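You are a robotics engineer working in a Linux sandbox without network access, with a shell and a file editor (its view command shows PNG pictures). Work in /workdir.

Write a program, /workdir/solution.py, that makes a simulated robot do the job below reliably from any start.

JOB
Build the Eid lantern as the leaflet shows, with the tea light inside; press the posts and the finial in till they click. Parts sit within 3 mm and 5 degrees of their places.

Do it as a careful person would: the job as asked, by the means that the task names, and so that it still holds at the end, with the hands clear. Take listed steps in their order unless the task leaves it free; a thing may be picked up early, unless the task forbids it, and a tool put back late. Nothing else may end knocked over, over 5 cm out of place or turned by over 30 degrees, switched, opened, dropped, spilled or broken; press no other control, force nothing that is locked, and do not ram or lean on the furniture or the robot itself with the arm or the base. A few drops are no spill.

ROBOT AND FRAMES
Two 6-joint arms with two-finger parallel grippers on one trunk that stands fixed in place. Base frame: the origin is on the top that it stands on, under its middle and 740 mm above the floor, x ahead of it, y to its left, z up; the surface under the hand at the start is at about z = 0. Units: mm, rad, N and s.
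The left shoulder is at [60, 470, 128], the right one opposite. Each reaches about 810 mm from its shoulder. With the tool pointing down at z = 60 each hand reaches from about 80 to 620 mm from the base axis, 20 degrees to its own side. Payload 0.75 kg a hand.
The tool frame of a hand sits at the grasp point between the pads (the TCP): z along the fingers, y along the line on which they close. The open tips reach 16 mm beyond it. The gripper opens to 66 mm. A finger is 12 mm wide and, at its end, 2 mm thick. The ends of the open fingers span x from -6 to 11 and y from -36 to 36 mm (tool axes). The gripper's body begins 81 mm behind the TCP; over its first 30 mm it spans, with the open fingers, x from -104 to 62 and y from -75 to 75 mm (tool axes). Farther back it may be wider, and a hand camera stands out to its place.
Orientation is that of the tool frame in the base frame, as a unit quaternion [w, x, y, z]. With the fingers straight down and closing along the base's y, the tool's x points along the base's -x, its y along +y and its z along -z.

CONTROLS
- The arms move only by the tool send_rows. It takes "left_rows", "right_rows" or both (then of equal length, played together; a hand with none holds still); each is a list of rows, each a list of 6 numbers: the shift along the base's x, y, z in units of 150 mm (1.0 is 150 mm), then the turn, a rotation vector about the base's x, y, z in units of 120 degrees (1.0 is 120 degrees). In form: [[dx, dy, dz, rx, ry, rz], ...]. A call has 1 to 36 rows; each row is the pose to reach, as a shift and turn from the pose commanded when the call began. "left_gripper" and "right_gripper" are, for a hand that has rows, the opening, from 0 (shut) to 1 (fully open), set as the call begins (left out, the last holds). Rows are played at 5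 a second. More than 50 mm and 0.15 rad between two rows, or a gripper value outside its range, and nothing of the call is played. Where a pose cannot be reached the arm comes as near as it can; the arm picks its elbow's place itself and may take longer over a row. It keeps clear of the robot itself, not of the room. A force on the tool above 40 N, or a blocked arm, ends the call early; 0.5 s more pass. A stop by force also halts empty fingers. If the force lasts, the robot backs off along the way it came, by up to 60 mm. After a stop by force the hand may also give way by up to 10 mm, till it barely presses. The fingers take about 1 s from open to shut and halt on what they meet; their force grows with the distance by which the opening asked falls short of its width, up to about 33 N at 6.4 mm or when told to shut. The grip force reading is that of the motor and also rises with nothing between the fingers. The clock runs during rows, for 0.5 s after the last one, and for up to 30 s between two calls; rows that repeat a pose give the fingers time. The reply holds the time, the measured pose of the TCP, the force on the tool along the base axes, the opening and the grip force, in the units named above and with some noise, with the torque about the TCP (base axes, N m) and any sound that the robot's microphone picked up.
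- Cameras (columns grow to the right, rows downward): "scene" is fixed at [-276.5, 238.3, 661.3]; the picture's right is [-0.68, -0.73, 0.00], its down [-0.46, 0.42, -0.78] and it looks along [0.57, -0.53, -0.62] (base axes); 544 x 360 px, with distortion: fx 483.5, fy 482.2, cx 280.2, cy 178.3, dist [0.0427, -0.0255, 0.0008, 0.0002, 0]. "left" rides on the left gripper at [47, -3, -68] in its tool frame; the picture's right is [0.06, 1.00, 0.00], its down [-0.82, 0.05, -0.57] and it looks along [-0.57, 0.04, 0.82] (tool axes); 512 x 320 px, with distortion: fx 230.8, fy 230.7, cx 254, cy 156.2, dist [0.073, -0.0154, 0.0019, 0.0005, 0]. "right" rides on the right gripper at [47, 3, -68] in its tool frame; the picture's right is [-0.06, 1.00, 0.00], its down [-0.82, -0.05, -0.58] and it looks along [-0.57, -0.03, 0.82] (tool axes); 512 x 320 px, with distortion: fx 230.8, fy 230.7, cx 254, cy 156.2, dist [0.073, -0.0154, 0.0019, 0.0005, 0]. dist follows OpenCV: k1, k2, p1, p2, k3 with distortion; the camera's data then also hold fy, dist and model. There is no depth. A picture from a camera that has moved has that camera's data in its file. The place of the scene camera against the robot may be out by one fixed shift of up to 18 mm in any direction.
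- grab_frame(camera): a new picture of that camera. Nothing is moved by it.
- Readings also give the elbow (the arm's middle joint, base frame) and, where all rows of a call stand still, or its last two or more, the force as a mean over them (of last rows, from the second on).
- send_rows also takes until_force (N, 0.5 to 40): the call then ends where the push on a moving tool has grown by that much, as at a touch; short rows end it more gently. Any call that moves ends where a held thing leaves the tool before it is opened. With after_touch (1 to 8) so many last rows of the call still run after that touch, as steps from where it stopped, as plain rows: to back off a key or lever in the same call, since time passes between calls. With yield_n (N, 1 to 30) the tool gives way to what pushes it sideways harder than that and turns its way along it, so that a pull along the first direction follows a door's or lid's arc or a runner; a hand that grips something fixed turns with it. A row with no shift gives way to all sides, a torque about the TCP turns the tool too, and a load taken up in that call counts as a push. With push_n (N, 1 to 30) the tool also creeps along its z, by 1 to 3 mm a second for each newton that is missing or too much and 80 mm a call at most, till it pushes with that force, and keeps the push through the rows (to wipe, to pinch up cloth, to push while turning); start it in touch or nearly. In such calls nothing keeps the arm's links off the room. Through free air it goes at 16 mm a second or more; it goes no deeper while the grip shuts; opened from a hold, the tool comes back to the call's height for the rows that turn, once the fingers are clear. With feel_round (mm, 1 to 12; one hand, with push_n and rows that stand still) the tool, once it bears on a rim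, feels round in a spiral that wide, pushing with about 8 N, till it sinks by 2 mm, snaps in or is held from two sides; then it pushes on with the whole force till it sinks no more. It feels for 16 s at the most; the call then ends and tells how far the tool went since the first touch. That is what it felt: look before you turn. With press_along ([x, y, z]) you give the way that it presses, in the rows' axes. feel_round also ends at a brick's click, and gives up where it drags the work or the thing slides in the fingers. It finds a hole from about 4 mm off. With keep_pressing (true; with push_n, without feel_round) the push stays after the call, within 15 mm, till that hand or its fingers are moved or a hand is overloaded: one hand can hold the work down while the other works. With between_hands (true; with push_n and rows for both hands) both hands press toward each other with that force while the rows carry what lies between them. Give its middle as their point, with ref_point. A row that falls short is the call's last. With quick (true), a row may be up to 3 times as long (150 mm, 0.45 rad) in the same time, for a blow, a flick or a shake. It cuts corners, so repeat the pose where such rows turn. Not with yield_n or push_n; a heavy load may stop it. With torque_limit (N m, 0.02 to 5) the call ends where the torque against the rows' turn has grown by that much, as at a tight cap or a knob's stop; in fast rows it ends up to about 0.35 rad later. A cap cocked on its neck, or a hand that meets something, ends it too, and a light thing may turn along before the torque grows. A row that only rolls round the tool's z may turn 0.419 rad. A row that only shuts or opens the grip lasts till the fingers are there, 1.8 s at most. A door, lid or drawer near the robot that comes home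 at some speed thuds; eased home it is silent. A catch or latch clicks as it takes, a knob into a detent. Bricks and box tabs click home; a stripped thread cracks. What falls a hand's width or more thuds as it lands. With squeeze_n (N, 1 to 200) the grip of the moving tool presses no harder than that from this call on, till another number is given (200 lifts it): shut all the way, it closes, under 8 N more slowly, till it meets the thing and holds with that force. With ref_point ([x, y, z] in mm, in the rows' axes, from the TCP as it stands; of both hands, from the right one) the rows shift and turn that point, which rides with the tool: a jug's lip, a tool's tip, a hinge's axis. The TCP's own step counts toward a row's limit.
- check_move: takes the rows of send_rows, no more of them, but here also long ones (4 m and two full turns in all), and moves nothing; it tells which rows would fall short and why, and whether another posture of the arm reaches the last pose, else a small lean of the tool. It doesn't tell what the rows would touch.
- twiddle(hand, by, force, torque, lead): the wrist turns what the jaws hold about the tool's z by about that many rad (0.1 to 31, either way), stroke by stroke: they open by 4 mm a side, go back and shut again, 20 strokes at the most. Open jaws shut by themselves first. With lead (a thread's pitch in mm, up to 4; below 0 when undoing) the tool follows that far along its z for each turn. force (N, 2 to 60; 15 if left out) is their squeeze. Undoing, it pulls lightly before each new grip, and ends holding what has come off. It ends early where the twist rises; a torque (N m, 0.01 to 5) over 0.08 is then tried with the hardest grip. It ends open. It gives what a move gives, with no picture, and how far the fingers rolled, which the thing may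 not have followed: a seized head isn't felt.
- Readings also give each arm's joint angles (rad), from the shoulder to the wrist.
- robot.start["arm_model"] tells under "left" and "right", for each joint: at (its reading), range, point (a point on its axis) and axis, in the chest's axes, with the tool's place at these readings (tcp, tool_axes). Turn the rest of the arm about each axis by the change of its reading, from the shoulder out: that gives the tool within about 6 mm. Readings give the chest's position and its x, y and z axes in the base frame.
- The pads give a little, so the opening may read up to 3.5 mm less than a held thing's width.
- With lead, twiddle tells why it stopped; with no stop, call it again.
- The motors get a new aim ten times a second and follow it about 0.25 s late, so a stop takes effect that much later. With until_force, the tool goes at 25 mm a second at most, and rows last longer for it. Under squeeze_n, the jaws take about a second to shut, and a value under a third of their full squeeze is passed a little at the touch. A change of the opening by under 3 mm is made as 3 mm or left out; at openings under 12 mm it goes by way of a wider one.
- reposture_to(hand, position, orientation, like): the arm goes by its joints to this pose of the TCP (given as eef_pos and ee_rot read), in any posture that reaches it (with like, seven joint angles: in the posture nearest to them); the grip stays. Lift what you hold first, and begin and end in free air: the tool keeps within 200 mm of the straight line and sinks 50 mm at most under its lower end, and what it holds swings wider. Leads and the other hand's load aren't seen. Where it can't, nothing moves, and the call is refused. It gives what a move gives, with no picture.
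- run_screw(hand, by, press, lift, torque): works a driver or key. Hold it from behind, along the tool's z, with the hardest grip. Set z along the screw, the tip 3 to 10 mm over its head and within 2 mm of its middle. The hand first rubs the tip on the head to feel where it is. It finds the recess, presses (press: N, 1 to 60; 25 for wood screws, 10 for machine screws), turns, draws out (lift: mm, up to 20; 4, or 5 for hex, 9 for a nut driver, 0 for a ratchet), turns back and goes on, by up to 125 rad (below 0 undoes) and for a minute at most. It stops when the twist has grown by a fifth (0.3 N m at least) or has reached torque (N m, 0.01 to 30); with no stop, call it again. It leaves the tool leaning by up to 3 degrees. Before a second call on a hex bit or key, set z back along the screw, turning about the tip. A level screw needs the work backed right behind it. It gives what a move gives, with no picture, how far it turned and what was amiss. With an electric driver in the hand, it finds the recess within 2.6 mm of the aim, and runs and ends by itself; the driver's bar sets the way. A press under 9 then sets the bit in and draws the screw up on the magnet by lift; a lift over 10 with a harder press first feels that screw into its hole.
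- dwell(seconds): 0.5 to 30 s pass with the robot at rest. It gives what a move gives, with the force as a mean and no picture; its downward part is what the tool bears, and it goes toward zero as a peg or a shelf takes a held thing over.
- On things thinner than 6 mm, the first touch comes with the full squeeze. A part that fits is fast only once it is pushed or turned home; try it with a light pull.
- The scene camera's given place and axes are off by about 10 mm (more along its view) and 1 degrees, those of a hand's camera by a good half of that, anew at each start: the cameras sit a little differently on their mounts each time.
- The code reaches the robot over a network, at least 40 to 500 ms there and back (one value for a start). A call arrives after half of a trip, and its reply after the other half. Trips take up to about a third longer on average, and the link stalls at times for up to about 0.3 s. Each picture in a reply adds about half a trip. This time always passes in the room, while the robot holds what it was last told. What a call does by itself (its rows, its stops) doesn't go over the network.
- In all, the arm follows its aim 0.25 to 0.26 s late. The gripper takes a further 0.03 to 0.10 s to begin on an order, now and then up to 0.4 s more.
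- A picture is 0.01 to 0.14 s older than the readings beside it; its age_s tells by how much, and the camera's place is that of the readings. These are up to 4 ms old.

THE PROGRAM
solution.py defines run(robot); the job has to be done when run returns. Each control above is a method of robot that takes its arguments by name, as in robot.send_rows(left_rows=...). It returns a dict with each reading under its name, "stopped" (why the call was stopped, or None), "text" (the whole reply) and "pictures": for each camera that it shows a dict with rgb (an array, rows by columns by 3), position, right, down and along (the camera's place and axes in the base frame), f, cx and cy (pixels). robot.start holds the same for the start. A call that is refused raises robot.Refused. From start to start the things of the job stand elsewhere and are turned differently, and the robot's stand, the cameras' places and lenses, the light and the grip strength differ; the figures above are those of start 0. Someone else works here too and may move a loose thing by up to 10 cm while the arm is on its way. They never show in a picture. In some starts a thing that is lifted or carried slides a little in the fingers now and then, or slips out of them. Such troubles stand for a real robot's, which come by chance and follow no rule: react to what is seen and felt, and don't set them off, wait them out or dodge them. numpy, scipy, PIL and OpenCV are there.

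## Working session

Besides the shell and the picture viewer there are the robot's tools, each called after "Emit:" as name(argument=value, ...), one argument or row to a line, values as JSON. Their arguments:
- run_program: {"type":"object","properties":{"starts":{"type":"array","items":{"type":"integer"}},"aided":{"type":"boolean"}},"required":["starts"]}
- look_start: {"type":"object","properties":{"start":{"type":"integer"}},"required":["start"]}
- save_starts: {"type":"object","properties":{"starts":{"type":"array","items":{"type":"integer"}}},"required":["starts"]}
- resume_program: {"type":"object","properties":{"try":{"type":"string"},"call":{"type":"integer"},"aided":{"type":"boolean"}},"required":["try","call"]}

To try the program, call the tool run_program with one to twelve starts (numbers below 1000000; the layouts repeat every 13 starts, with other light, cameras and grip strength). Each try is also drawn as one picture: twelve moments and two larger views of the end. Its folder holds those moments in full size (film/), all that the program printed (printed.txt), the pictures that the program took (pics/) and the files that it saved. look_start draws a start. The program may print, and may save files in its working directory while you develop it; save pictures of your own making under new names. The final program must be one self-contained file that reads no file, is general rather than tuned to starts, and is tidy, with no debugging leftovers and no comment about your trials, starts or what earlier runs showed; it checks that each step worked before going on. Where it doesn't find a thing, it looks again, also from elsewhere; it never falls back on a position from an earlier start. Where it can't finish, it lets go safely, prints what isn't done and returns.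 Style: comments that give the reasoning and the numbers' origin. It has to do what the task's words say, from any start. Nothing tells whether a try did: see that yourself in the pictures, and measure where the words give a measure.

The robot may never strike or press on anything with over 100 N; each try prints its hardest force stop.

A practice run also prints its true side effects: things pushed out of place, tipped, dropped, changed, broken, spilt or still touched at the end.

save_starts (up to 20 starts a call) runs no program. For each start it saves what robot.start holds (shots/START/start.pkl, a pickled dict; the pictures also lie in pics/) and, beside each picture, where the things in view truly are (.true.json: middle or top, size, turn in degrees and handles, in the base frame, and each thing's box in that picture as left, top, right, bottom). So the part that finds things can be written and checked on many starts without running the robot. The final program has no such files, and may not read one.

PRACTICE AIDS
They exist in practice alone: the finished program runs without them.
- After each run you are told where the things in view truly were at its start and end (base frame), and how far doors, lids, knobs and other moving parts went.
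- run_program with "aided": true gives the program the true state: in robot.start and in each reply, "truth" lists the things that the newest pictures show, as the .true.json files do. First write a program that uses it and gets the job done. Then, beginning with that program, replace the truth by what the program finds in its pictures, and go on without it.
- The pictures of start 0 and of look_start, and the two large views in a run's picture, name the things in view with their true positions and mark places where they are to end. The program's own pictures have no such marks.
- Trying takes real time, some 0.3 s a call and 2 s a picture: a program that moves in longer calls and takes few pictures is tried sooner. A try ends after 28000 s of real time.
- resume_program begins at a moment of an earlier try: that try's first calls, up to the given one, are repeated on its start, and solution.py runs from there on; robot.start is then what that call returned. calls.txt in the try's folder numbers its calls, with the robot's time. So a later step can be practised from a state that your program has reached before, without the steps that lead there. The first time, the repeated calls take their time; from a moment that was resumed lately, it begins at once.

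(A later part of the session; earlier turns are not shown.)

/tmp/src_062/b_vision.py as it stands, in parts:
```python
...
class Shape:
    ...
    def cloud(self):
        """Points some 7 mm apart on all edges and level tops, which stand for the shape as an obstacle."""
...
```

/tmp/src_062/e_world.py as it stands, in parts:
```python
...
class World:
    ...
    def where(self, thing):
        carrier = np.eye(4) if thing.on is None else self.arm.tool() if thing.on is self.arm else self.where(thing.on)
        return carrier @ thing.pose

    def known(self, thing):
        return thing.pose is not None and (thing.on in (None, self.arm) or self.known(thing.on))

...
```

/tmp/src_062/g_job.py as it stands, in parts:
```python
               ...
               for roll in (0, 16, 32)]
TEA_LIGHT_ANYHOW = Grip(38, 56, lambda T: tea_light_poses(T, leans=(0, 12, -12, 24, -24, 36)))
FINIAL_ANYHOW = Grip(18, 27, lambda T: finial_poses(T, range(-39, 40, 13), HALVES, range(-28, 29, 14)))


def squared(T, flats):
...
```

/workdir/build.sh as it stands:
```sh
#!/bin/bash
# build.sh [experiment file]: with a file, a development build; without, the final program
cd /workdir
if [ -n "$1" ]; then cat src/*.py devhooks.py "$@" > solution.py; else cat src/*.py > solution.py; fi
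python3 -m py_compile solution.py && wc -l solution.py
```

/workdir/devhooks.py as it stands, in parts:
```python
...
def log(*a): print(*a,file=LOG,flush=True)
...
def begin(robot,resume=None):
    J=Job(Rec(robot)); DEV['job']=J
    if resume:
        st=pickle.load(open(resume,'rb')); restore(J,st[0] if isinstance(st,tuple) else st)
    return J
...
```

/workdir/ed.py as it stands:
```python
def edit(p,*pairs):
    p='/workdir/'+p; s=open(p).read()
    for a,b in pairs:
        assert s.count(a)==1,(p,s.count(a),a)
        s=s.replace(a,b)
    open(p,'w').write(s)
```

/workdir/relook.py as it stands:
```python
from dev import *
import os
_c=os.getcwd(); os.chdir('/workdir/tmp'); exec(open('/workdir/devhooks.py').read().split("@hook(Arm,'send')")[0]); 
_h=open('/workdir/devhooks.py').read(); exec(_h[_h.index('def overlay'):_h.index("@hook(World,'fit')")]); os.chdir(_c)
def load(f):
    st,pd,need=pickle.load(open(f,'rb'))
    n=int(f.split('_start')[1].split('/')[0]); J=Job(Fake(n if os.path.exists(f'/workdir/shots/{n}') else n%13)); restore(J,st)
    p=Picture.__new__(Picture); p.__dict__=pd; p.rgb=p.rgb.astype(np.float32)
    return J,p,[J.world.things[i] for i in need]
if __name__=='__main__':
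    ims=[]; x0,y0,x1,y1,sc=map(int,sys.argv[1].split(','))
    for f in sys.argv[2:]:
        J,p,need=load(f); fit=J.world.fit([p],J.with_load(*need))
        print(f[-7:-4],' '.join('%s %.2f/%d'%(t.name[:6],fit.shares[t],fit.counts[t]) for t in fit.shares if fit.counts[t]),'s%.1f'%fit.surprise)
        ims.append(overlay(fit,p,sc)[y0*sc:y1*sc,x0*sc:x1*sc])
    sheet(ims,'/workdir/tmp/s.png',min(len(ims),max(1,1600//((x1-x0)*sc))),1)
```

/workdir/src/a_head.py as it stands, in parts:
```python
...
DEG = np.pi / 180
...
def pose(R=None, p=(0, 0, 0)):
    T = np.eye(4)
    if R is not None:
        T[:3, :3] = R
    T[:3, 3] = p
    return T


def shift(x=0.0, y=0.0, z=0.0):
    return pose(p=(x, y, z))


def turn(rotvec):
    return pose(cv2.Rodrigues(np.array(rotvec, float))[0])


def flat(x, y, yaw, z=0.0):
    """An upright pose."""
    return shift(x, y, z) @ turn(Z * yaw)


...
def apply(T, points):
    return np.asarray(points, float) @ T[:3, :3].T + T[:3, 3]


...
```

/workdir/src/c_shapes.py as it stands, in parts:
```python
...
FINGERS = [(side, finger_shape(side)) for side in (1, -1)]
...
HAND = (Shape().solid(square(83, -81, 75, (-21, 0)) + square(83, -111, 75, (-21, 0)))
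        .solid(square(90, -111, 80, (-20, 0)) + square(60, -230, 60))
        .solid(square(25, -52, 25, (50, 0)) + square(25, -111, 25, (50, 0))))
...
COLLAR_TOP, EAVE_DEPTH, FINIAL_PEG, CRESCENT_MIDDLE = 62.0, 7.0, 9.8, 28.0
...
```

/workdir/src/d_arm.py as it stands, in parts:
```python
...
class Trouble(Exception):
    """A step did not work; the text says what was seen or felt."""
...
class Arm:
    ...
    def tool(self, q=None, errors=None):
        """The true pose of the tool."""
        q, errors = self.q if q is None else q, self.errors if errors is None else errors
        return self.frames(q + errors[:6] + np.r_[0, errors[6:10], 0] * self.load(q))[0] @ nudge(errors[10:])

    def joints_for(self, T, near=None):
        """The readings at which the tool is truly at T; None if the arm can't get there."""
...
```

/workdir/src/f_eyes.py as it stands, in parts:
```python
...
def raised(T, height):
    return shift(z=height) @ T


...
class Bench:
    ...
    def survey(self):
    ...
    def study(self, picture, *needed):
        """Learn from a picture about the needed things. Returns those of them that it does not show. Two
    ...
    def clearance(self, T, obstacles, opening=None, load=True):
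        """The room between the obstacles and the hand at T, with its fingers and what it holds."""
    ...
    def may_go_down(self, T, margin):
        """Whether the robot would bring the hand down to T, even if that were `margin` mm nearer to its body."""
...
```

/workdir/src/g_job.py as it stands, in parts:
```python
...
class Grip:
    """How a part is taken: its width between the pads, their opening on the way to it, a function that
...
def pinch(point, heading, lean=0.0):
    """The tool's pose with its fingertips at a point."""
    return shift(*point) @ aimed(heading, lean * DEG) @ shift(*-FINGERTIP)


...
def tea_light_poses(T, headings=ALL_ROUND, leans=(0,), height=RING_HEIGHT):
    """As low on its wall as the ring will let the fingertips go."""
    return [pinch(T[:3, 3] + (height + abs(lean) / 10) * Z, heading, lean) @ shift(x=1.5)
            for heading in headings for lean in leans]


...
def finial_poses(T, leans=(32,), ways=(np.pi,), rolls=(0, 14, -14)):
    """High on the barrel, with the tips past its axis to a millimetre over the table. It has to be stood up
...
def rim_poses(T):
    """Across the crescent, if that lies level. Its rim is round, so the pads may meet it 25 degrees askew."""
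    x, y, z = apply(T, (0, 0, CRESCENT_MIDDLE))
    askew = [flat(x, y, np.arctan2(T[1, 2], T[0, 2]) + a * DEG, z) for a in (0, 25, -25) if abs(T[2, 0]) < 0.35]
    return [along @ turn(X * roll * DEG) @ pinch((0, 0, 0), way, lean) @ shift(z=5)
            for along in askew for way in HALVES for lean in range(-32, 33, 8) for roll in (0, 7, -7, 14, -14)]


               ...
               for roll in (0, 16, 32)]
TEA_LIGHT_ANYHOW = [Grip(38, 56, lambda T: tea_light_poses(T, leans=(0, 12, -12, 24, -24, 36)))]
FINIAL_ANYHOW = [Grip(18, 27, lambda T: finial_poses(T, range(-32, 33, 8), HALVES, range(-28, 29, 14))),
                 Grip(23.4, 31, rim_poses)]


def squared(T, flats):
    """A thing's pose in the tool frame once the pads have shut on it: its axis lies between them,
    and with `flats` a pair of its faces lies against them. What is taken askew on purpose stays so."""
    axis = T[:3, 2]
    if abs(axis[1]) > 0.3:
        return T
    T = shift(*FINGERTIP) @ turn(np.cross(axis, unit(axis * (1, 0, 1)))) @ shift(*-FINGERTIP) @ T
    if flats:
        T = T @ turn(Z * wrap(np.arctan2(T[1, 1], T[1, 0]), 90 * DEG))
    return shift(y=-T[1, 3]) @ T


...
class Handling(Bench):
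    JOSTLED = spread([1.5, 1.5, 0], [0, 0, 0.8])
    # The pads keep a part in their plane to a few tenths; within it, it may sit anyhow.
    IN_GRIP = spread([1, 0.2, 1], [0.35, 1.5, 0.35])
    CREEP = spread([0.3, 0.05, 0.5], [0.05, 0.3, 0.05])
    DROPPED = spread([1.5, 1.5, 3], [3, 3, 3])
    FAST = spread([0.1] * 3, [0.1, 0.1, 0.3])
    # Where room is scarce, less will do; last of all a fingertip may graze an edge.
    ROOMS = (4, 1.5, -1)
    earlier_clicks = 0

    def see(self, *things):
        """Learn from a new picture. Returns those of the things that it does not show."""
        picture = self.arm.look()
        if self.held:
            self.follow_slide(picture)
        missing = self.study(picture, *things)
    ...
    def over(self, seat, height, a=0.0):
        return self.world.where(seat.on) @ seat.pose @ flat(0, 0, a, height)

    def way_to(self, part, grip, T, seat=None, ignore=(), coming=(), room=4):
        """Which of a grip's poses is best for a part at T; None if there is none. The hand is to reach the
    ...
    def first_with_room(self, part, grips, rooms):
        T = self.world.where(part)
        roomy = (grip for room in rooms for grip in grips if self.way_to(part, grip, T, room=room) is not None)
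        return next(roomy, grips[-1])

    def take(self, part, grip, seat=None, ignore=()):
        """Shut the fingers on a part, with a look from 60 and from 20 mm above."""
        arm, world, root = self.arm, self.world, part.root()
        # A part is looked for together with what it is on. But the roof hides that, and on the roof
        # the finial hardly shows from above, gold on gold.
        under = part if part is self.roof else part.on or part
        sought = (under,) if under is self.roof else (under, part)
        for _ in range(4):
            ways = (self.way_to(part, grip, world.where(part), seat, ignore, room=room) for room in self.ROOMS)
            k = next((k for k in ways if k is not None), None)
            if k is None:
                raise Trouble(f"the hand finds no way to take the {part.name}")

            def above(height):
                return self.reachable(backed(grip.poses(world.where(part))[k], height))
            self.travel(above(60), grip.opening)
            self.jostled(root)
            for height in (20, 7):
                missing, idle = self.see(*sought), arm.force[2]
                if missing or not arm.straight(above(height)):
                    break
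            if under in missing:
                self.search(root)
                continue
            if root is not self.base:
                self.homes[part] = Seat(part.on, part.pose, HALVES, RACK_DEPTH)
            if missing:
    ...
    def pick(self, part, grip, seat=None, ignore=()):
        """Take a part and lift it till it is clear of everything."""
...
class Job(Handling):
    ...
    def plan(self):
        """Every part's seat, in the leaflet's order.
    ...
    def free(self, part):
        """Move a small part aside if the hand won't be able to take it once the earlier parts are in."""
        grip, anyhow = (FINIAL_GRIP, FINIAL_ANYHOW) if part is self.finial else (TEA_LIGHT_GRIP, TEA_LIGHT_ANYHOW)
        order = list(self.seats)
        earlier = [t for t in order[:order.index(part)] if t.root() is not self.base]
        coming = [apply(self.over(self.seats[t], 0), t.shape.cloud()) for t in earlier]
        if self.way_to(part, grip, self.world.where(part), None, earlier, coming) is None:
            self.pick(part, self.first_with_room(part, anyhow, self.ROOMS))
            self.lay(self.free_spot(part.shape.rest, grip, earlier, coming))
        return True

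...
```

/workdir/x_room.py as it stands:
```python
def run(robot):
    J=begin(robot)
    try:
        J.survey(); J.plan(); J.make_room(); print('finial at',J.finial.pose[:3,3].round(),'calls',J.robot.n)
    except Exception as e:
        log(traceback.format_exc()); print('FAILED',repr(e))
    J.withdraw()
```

```bash
cd /workdir && cat > t_rim2.py <<'E'
from relook import *
for f,tcp in (('070_start43/look_033',(214.4,-503.4,18.7)),('070_start3007/look_043',(209.6,-496.7,20.9)),('070_start160/look_050',(212.3,-500.4,20.6)),('070_start95/look_058',(212.,-499.5,21.7))):
    J,p,need=load('/workdir/runs/%s.pkl'%f); J.study(p,J.finial)
    T=J.arm.tool(); T[:3,3]=tcp; F=J.world.where(J.finial)
    print(f,'z axis',T[:3,2],'y axis',T[:3,1],'finial',F[:3,3],'crescent',apply(F,(0,0,28)),'x',F[:3,0])
    for side,fi in FINGERS:
        c=apply(T@shift(y=side*15.5),np.array([(9,0,12.8),(-0.7,0,12.8)])); print('   finger',side,c.ravel())
    print('   hand lowest',apply(T,HAND.corners)[:,2].min(), 'errors',J.arm.errors[10:13])
E
python3 t_rim2.py; python3 - <<'E'
import cv2,numpy as np
ims=[cv2.imread('/workdir/runs/%s.jpg'%f)[200:640,250:800] for f in ('070_start43/fit_033','070_start43/fit_044','070_start3007/fit_043','070_start160/fit_050')]
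cv2.imwrite('/tmp/a.png',np.vstack([np.hstack(ims[:2]),np.hstack(ims[2:])]))
E
```

```text
070_start43/look_033 z axis [-0.31  0.34 -0.89] y axis [ 0.94  0.24 -0.24] finial [ 190.27 -474.8     6.97] crescent [ 207.95 -496.49    6.17] x [0.78 0.63 0.05]
   finger 1 [ 223.93 -487.18    7.25  225.18 -496.      3.41]
   finger -1 [ 194.7  -494.48   14.53  195.95 -503.3    10.7 ]
   hand lowest 31.907108228074634 errors [ 1.21  0.49 -0.67]
070_start3007/look_043 z axis [-0.33  0.46 -0.82] y axis [-0.94 -0.24  0.25] finial [ 189.1  -475.15    9.66] crescent [ 206.68 -496.94    9.3 ] x [0.77 0.62 0.17]
   finger 1 [ 191.53 -502.17    9.56  190.74 -493.87   14.52]
   finger -1 [ 220.68 -494.84    1.95  219.88 -486.54    6.91]
   hand lowest 19.281723296688124 errors [ 0.12  0.24 -0.63]
070_start160/look_050 z axis [-0.07  0.17 -0.98] y axis [0.44 0.89 0.12] finial [ 190.32 -474.7     8.05] crescent [ 207.59 -496.7     6.83] x [0.79 0.61 0.09]
   finger 1 [ 210.23 -480.6    11.18  218.9  -484.74    9.84]
   finger -1 [ 196.49 -508.12    7.35  205.16 -512.26    6.01]
   hand lowest 72.06107438431894 errors [-0.1   0.19 -0.12]
070_start95/look_058 z axis [-0.06  0.17 -0.98] y axis [0.45 0.89 0.12] finial [ 190.53 -473.89    7.48] crescent [ 207.85 -495.86    6.42] x [0.78 0.61 0.11]
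   finger 1 [ 210.1  -479.71   12.22  218.75 -483.9    10.94]
   finger -1 [ 196.22 -507.16    8.38  204.87 -511.36    7.1 ]
   hand lowest 73.04441421440644 errors [ 0.27  0.5  -1.18]
```

View /tmp/a.png

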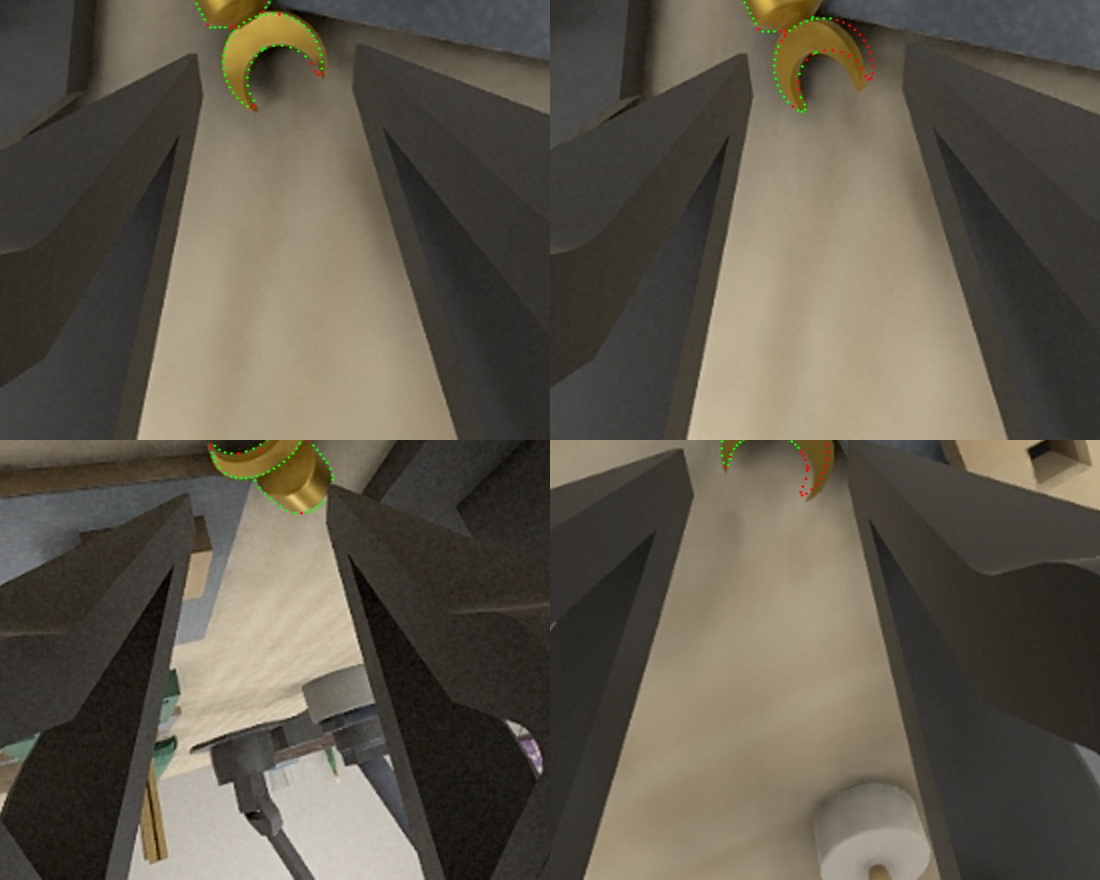

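```bash
cd /workdir && cat > x_ask.py <<'E'
def run(robot):
    J=begin(robot); J.survey(); J.plan(); DEV['verbose']=False
    T=J.world.where(J.finial); log('finial',T[:3,3])
    oth=np.vstack([apply(J.world.where(t),t.shape.cloud()) for t in J.world.things if J.world.known(t) and t is not J.finial]+[J.fixtures[len(J.body):]]); oth=oth[oth[:,2]>1]
    J.near_body=lambda poses:True
    for at,op,dep,yaws,rolls in((12,27,6.5,(0,),(-21,-14,0,14)),(28,31,5,(-25,-12,0,12,25),(-7,0,7))):
        x,y,z=apply(T,(0,0,at)); along=flat(x,y,np.arctan2(T[1,2],T[0,2]),z)
        for dy,w,l,r in itertools.product(yaws,(0,1),(0,8,16,24,32),rolls):
            P=along@turn(Z*dy*DEG)@turn(X*r*DEG)@pinch((0,0,0),w*np.pi,l if w else -l)@shift(z=dep)
            if J.arm.joints_for(P) is None or J.arm.joints_for(raised(P,25)) is None: continue
            c=min(J.clearance(raised(P,h),oth,op,False) for h in (0,20,40,60))
            if c<-3: continue
            b=min(J.clearance(raised(P,h),J.body,op,False) for h in (0,20,40,60))
            m=-9
            for t in (0,4,8,14):
                if not J.may_go_down(P,t): break
                m=t
            log('C at %d askew %3d way %d lean %2d roll %3d things %5.1f body %5.1f margin %d'%(at,dy,w,l,r,c,b,m))
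E
./build.sh x_ask.py
```

```text
2325 solution.py
```

Emit:
run_program(
  starts=[43,3007],
)

```text
start 43: the program ran to its end; ended at 66 s after 313 calls; force stops 0; side effects: none; picture: runs/071_start43/film.png
truly, at the start (base frame, mm): lantern base middle [281.0, -191.0, 11.0], turned 177.0 degrees; green lantern panel middle [462.0, -46.0, 57.0], turned -96.0 degrees; purple lantern panel middle [428.0, -43.0, 57.0], turned -96.0 degrees; purple lantern panel middle [360.0, -36.0, 57.0], turned -96.0 degrees; green lantern panel middle [394.0, -40.0, 57.0], turned -96.0 degrees; battery tea light middle [349.0, -537.0, 18.0], turned -109.0 degrees; lantern roof middle [376.0, -325.0, 39.0], turned -88.0 degrees; lantern post middle [258.0, 2.0, 65.0], turned -96.0 degrees; lantern post middle [252.0, -54.0, 65.0], turned -96.0 degrees; lantern post middle [312.0, -4.0, 65.0], turned -96.0 degrees; lantern post middle [307.0, -59.0, 65.0], turned -96.0 degrees; crescent finial middle [203.0, -482.0, 9.0], turned 40.0 degrees; green t-shirt middle [304.0, 208.0, 23.0], its own corners (two of the hem, then the upper outer ends) [[215.0, 188.0, 2.0], [285.0, 129.0, 15.0], [359.0, 120.0, 11.0], [269.0, 309.0, 1.0]], the middle of its top edge [411.0, 175.0, 14.0], 24% lying open; lantern parts board middle [325.0, -405.0, 10.0], turned -90.0 degrees; lantern leaflet middle [612.0, -211.0, 133.0], turned -92.0 degrees; lantern parts rack middle [349.0, -35.0, 11.0], turned -96.0 degrees
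truly, at the end (base frame, mm): lantern base middle [281.0, -191.0, 11.0], turned 177.0 degrees; green lantern panel middle [462.0, -46.0, 57.0], turned -96.0 degrees; purple lantern panel middle [428.0, -43.0, 57.0], turned -96.0 degrees; purple lantern panel middle [360.0, -36.0, 57.0], turned -96.0 degrees; green lantern panel middle [394.0, -40.0, 57.0], turned -96.0 degrees; battery tea light middle [349.0, -537.0, 18.0], turned -109.0 degrees; lantern roof middle [376.0, -325.0, 39.0], turned -88.0 degrees; lantern post middle [258.0, 2.0, 65.0], turned -96.0 degrees; lantern post middle [252.0, -54.0, 65.0], turned -96.0 degrees; lantern post middle [312.0, -4.0, 65.0], turned -96.0 degrees; lantern post middle [307.0, -59.0, 65.0], turned -96.0 degrees; crescent finial middle [203.0, -482.0, 9.0], turned 40.0 degrees; lantern parts rack middle [349.0, -35.0, 11.0], turned -96.0 degrees; green t-shirt middle [304.0, 208.0, 23.0], its own corners (two of the hem, then the upper outer ends) [[215.0, 188.0, 2.0], [285.0, 129.0, 15.0], [359.0, 120.0, 11.0], [269.0, 309.0, 1.0]], the middle of its top edge [411.0, 175.0, 14.0], 24% lying open; lantern leaflet middle [612.0, -211.0, 133.0], turned -92.0 degrees; lantern parts board middle [325.0, -405.0, 10.0], turned -90.0 degrees

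start 3007: the program ran to its end; ended at 182 s after 309 calls; force stops 0; side effects: none; picture: runs/071_start3007/film.png
truly, at the start (base frame, mm): lantern base middle [281.0, -191.0, 11.0], turned 177.0 degrees; green lantern panel middle [462.0, -46.0, 57.0], turned -96.0 degrees; purple lantern panel middle [428.0, -43.0, 57.0], turned -96.0 degrees; purple lantern panel middle [360.0, -36.0, 57.0], turned -96.0 degrees; green lantern panel middle [394.0, -40.0, 57.0], turned -96.0 degrees; battery tea light middle [349.0, -537.0, 18.0], turned -109.0 degrees; lantern roof middle [376.0, -325.0, 39.0], turned -88.0 degrees; lantern post middle [258.0, 2.0, 65.0], turned -96.0 degrees; lantern post middle [252.0, -54.0, 65.0], turned -96.0 degrees; lantern post middle [312.0, -4.0, 65.0], turned -96.0 degrees; lantern post middle [307.0, -59.0, 65.0], turned -96.0 degrees; crescent finial middle [203.0, -482.0, 9.0], turned 40.0 degrees; lantern parts board middle [325.0, -405.0, 10.0], turned -90.0 degrees; lantern leaflet middle [612.0, -211.0, 133.0], turned -92.0 degrees; lantern parts rack middle [349.0, -35.0, 11.0], turned -96.0 degrees; green t-shirt middle [304.0, 208.0, 23.0], its own corners (two of the hem, then the upper outer ends) [[215.0, 188.0, 2.0], [285.0, 129.0, 15.0], [359.0, 120.0, 11.0], [269.0, 309.0, 1.0]], the middle of its top edge [411.0, 175.0, 14.0], 24% lying open
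truly, at the end (base frame, mm): lantern base middle [281.0, -191.0, 11.0], turned 177.0 degrees; green lantern panel middle [462.0, -46.0, 57.0], turned -96.0 degrees; purple lantern panel middle [428.0, -43.0, 57.0], turned -96.0 degrees; purple lantern panel middle [360.0, -36.0, 57.0], turned -96.0 degrees; green lantern panel middle [394.0, -40.0, 57.0], turned -96.0 degrees; battery tea light middle [349.0, -537.0, 18.0], turned -109.0 degrees; lantern roof middle [376.0, -325.0, 39.0], turned -88.0 degrees; lantern post middle [258.0, 2.0, 65.0], turned -96.0 degrees; lantern post middle [252.0, -54.0, 65.0], turned -96.0 degrees; lantern post middle [312.0, -4.0, 65.0], turned -96.0 degrees; lantern post middle [307.0, -59.0, 65.0], turned -96.0 degrees; crescent finial middle [203.0, -482.0, 9.0], turned 40.0 degrees; lantern parts rack middle [349.0, -35.0, 11.0], turned -96.0 degrees; green t-shirt middle [304.0, 208.0, 23.0], its own corners (two of the hem, then the upper outer ends) [[215.0, 188.0, 2.0], [285.0, 129.0, 15.0], [359.0, 120.0, 11.0], [269.0, 309.0, 1.0]], the middle of its top edge [411.0, 175.0, 14.0], 24% lying open; lantern leaflet middle [612.0, -211.0, 133.0], turned -92.0 degrees; lantern parts board middle [325.0, -405.0, 10.0], turned -90.0 degrees
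```

```bash
cd /workdir && cp /tmp/cand_062.py solution.py; for s in 43 3007; do echo == $s; grep "^finial" runs/071_start$s/log.txt; grep -c "^C" runs/071_start$s/log.txt; grep "^C" runs/071_start$s/log.txt | grep -v "margin -9" | cut -c3-; done
```

```text
== 43
finial [ 190.22 -474.78    8.76]
157
at 12 askew   0 way 0 lean 16 roll -21 things  -3.0 body  12.7 margin 0
at 12 askew   0 way 0 lean 24 roll -14 things  -2.0 body  13.1 margin 0
at 12 askew   0 way 0 lean 32 roll   0 things  -1.1 body  16.7 margin 0
at 12 askew   0 way 1 lean 32 roll -14 things  -1.2 body   5.2 margin 0
at 28 askew -25 way 0 lean 32 roll  -7 things   3.1 body  16.1 margin 0
at 28 askew -12 way 0 lean 24 roll  -7 things   1.2 body  14.0 margin 4
at 28 askew -12 way 0 lean 24 roll   0 things   0.7 body   8.8 margin 0
at 28 askew -12 way 0 lean 32 roll  -7 things   1.2 body  16.3 margin 8
at 28 askew -12 way 0 lean 32 roll   0 things   0.5 body  15.4 margin 4
at 28 askew -12 way 0 lean 32 roll   7 things   0.2 body   9.4 margin 4
at 28 askew -12 way 1 lean 32 roll  -7 things   0.5 body   3.1 margin 0
at 28 askew -12 way 1 lean 32 roll   0 things   0.1 body  -3.4 margin 0
at 28 askew   0 way 0 lean 16 roll  -7 things  -1.3 body   7.9 margin 4
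at 28 askew   0 way 0 lean 16 roll   0 things  -1.1 body   7.7 margin 0
at 28 askew   0 way 0 lean 16 roll   7 things  -0.4 body   3.2 margin 0
at 28 askew   0 way 0 lean 24 roll  -7 things  -1.4 body  19.5 margin 8
at 28 askew   0 way 0 lean 24 roll   0 things  -1.0 body  18.0 margin 8
at 28 askew   0 way 0 lean 24 roll   7 things  -0.3 body  14.4 margin 8
at 28 askew   0 way 0 lean 32 roll   0 things  -0.8 body  26.0 margin 14
at 28 askew   0 way 0 lean 32 roll   7 things  -0.2 body  19.8 margin 14
at 28 askew   0 way 1 lean 24 roll  -7 things  -1.4 body  -5.3 margin 4
at 28 askew   0 way 1 lean 24 roll   0 things  -1.0 body  -9.9 margin 0
at 28 askew   0 way 1 lean 32 roll  -7 things  -1.4 body   8.8 margin 8
at 28 askew   0 way 1 lean 32 roll   0 things  -0.8 body  -2.5 margin 8
at 28 askew  12 way 0 lean  8 roll  -7 things  -1.4 body   3.6 margin 4
at 28 askew  12 way 0 lean  8 roll   0 things  -1.3 body   4.5 margin 4
at 28 askew  12 way 0 lean  8 roll   7 things  -0.5 body   3.1 margin 4
at 28 askew  12 way 0 lean 16 roll  -7 things  -1.4 body  14.7 margin 14
at 28 askew  12 way 0 lean 16 roll   0 things  -1.3 body  14.7 margin 14
at 28 askew  12 way 0 lean 16 roll   7 things  -0.6 body   6.3 margin 14
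at 28 askew  12 way 0 lean 24 roll  -7 things  -1.4 body  23.2 margin 14
at 28 askew  12 way 0 lean 24 roll   0 things  -1.4 body  17.8 margin 14
at 28 askew  12 way 0 lean 24 roll   7 things  -0.7 body  13.8 margin 14
at 28 askew  12 way 0 lean 32 roll   7 things  -0.8 body  25.6 margin 14
at 28 askew  12 way 1 lean 16 roll  -7 things  -1.4 body -13.6 margin 4
at 28 askew  12 way 1 lean 16 roll   0 things  -1.3 body -12.8 margin 4
at 28 askew  12 way 1 lean 24 roll  -7 things  -1.4 body  -2.7 margin 8
at 28 askew  12 way 1 lean 24 roll   0 things  -1.4 body  -6.5 margin 8
at 28 askew  12 way 1 lean 32 roll  -7 things  -1.4 body  11.7 margin 14
at 28 askew  12 way 1 lean 32 roll   0 things  -1.4 body   5.9 margin 14
at 28 askew  25 way 0 lean  0 roll  -7 things  -0.8 body  -0.6 margin 8
at 28 askew  25 way 0 lean  0 roll   0 things  -1.2 body  -0.1 margin 8
at 28 askew  25 way 0 lean  0 roll   7 things  -1.1 body  -5.0 margin 8
at 28 askew  25 way 0 lean  8 roll  -7 things  -0.8 body   9.2 margin 14
at 28 askew  25 way 0 lean  8 roll   0 things  -1.1 body   4.4 margin 14
at 28 askew  25 way 0 lean  8 roll   7 things  -1.1 body   4.7 margin 14
at 28 askew  25 way 0 lean 16 roll  -7 things  -0.7 body  12.2 margin 14
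at 28 askew  25 way 0 lean 16 roll   0 things  -1.0 body  12.3 margin 14
at 28 askew  25 way 0 lean 16 roll   7 things  -1.1 body  12.6 margin 14
at 28 askew  25 way 0 lean 24 roll  -7 things  -0.9 body  24.1 margin 14
at 28 askew  25 way 0 lean 24 roll   0 things  -1.1 body  20.8 margin 14
at 28 askew  25 way 0 lean 24 roll   7 things  -1.1 body  19.6 margin 14
at 28 askew  25 way 0 lean 32 roll   0 things  -2.8 body  32.8 margin 14
at 28 askew  25 way 0 lean 32 roll   7 things  -1.5 body  28.7 margin 14
at 28 askew  25 way 1 lean  8 roll  -7 things  -0.8 body -18.3 margin 4
at 28 askew  25 way 1 lean  8 roll   0 things  -1.1 body -18.0 margin 8
at 28 askew  25 way 1 lean 16 roll  -7 things  -0.8 body -11.5 margin 14
at 28 askew  25 way 1 lean 24 roll  -7 things  -0.9 body   1.8 margin 14
at 28 askew  25 way 1 lean 32 roll  -7 things  -1.0 body  15.4 margin 14
== 3007
finial [ 189.65 -474.58    7.73]
157
at 12 askew   0 way 0 lean 24 roll -14 things  -2.1 body  12.0 margin 0
at 12 askew   0 way 0 lean 32 roll   0 things  -1.3 body  17.3 margin 0
at 28 askew -25 way 0 lean 32 roll  -7 things   3.9 body  16.5 margin 0
at 28 askew -12 way 0 lean 24 roll  -7 things   2.0 body  13.7 margin 0
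at 28 askew -12 way 0 lean 32 roll  -7 things   2.1 body  16.8 margin 8
at 28 askew -12 way 0 lean 32 roll   0 things   1.4 body  16.0 margin 4
at 28 askew -12 way 0 lean 32 roll   7 things   0.6 body   9.8 margin 0
at 28 askew -12 way 1 lean 32 roll  -7 things   1.3 body   2.6 margin 4
at 28 askew -12 way 1 lean 32 roll   0 things   0.9 body  -4.3 margin 0
at 28 askew   0 way 0 lean 16 roll  -7 things  -1.4 body   8.1 margin 4
at 28 askew   0 way 0 lean 16 roll   0 things  -1.2 body   8.0 margin 0
at 28 askew   0 way 0 lean 16 roll   7 things  -0.4 body   3.5 margin 0
at 28 askew   0 way 0 lean 24 roll  -7 things  -1.4 body  19.9 margin 8
at 28 askew   0 way 0 lean 24 roll   0 things  -1.0 body  17.8 margin 8
at 28 askew   0 way 0 lean 24 roll   7 things  -0.2 body  13.7 margin 8
at 28 askew   0 way 0 lean 32 roll   0 things  -0.8 body  25.4 margin 14
at 28 askew   0 way 0 lean 32 roll   7 things  -0.1 body  19.0 margin 14
at 28 askew   0 way 1 lean 24 roll  -7 things  -1.4 body  -6.3 margin 4
at 28 askew   0 way 1 lean 24 roll   0 things  -1.0 body  -9.7 margin 0
at 28 askew   0 way 1 lean 32 roll  -7 things  -1.5 body   7.9 margin 8
at 28 askew   0 way 1 lean 32 roll   0 things  -0.8 body  -3.3 margin 8
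at 28 askew  12 way 0 lean  8 roll  -7 things  -1.6 body   3.1 margin 4
at 28 askew  12 way 0 lean  8 roll   0 things  -1.3 body   4.7 margin 4
at 28 askew  12 way 0 lean  8 roll   7 things  -0.4 body   2.6 margin 4
at 28 askew  12 way 0 lean 16 roll  -7 things  -1.6 body  14.6 margin 8
at 28 askew  12 way 0 lean 16 roll   0 things  -1.3 body  14.2 margin 8
at 28 askew  12 way 0 lean 16 roll   7 things  -0.5 body   6.3 margin 14
at 28 askew  12 way 0 lean 24 roll  -7 things  -1.6 body  22.8 margin 14
at 28 askew  12 way 0 lean 24 roll   0 things  -1.3 body  16.8 margin 14
at 28 askew  12 way 0 lean 24 roll   7 things  -0.5 body  13.6 margin 14
at 28 askew  12 way 0 lean 32 roll   7 things  -1.3 body  25.0 margin 14
at 28 askew  12 way 1 lean 16 roll  -7 things  -1.6 body -12.6 margin 4
at 28 askew  12 way 1 lean 16 roll   0 things  -1.3 body -13.8 margin 4
at 28 askew  12 way 1 lean 24 roll  -7 things  -1.6 body  -3.4 margin 8
at 28 askew  12 way 1 lean 24 roll   0 things  -1.3 body  -6.3 margin 8
at 28 askew  12 way 1 lean 32 roll  -7 things  -1.6 body  10.8 margin 14
at 28 askew  12 way 1 lean 32 roll   0 things  -1.3 body   6.4 margin 14
at 28 askew  25 way 0 lean  0 roll  -7 things  -1.1 body  -0.9 margin 8
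at 28 askew  25 way 0 lean  0 roll   0 things  -1.5 body  -0.3 margin 8
at 28 askew  25 way 0 lean  0 roll   7 things  -1.1 body  -5.5 margin 8
at 28 askew  25 way 0 lean  8 roll  -7 things  -1.0 body   8.8 margin 14
at 28 askew  25 way 0 lean  8 roll   0 things  -1.5 body   4.1 margin 14
at 28 askew  25 way 0 lean  8 roll   7 things  -1.1 body   4.4 margin 14
at 28 askew  25 way 0 lean 16 roll  -7 things  -1.0 body  11.2 margin 14
at 28 askew  25 way 0 lean 16 roll   0 things  -1.5 body  12.1 margin 14
at 28 askew  25 way 0 lean 16 roll   7 things  -1.4 body  12.5 margin 14
at 28 askew  25 way 0 lean 24 roll  -7 things  -1.1 body  23.1 margin 14
at 28 askew  25 way 0 lean 24 roll   0 things  -1.4 body  19.8 margin 14
at 28 askew  25 way 0 lean 24 roll   7 things  -1.6 body  19.6 margin 14
at 28 askew  25 way 0 lean 32 roll   0 things  -2.6 body  32.1 margin 14
at 28 askew  25 way 0 lean 32 roll   7 things  -1.5 body  27.8 margin 14
at 28 askew  25 way 1 lean  8 roll  -7 things  -1.0 body -19.0 margin 4
at 28 askew  25 way 1 lean  8 roll   0 things  -1.5 body -17.8 margin 8
at 28 askew  25 way 1 lean 16 roll  -7 things  -1.0 body -11.5 margin 14
at 28 askew  25 way 1 lean 24 roll  -7 things  -1.0 body   2.0 margin 14
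at 28 askew  25 way 1 lean 32 roll  -7 things  -1.1 body  15.6 margin 14
```

```bash
cd /workdir && python3 - <<'E'
from ed import edit
edit('src/g_job.py',
('''    """Across the crescent, if that lies level. Its rim is round, so the pads may meet it 25 degrees askew."""
    x, y, z = apply(T, (0, 0, CRESCENT_MIDDLE))
    askew = [flat(x, y, np.arctan2(T[1, 2], T[0, 2]) + a * DEG, z) for a in (0, 25, -25) if abs(T[2, 0]) < 0.35]
    return [along @ turn(X * roll * DEG) @ pinch((0, 0, 0), way, lean) @ shift(z=5)
            for along in askew for way in HALVES for lean in range(-32, 33, 8) for roll in (0, 7, -7, 14, -14)]
''','''    """Across the level crescent. Its rim is round, so the pads may meet it askew. But it is 3 mm thick on 23 mm
    of width, so pads that are rolled by more than 7 degrees would tip it over."""
    x, y, z = apply(T, (0, 0, CRESCENT_MIDDLE))
    askew = [flat(x, y, np.arctan2(T[1, 2], T[0, 2]) + a * DEG, z) for a in (0, 13, -13, 25, -25)]
    return [along @ turn(X * roll * DEG) @ pinch((0, 0, 0), way, lean) @ shift(z=5)
            for along in askew for way in HALVES for lean in range(-32, 33, 8) for roll in (0, 6, -6)]
'''),
('''TEA_LIGHT_ANYHOW = [Grip(38, 56, lambda T: tea_light_poses(T, leans=(0, 12, -12, 24, -24, 36)))]
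FINIAL_ANYHOW = [Grip(18, 27, lambda T: finial_poses(T, range(-32, 33, 8), HALVES, range(-28, 29, 14))),
                 Grip(23.4, 31, rim_poses)]
''','''TEA_LIGHT_ANYHOW = Grip(38, 56, lambda T: tea_light_poses(T, leans=(0, 12, -12, 24, -24, 36)))
FINIAL_ANYHOW = Grip(18, 27, lambda T: finial_poses(T, range(-32, 33, 8), HALVES, range(-28, 29, 14)))
FINIAL_BY_RIM = Grip(23.4, 31, rim_poses)
'''),
('abs(axis[1]) > 0.3:','abs(axis[1]) > 0.15:'),
('ROOMS = (4, 1.5, -1)','ROOMS = (4, 1.5, 0, -1)'),
('''            ways = (self.way_to(part, grip, world.where(part), seat, ignore, room=room) for room in self.ROOMS)
            k = next((k for k in ways if k is not None), None)
            if k is None:
                raise Trouble(f"the hand finds no way to take the {part.name}")
''','''            for room in self.ROOMS:
                k = self.way_to(part, grip, world.where(part), seat, ignore, room=room)
                if k is not None:
                    break
            else:
                raise Trouble(f"the hand finds no way to take the {part.name}")
'''),
('''            for height in (20, 7):
''','''            # The less room there is, the higher up the hand begins to feel its way.
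            for height in (20, 11 - room):
'''),
('''            self.pick(part, self.first_with_room(part, anyhow, self.ROOMS))
''','''            level = part is self.finial and abs(part.pose[2, 0]) < 0.4
            self.pick(part, self.first_with_room(part, [anyhow, FINIAL_BY_RIM], self.ROOMS) if level else anyhow)
'''))
E
./build.sh x_room.py; awk 'length>120' src/*.py
```

```text
2319 solution.py
```

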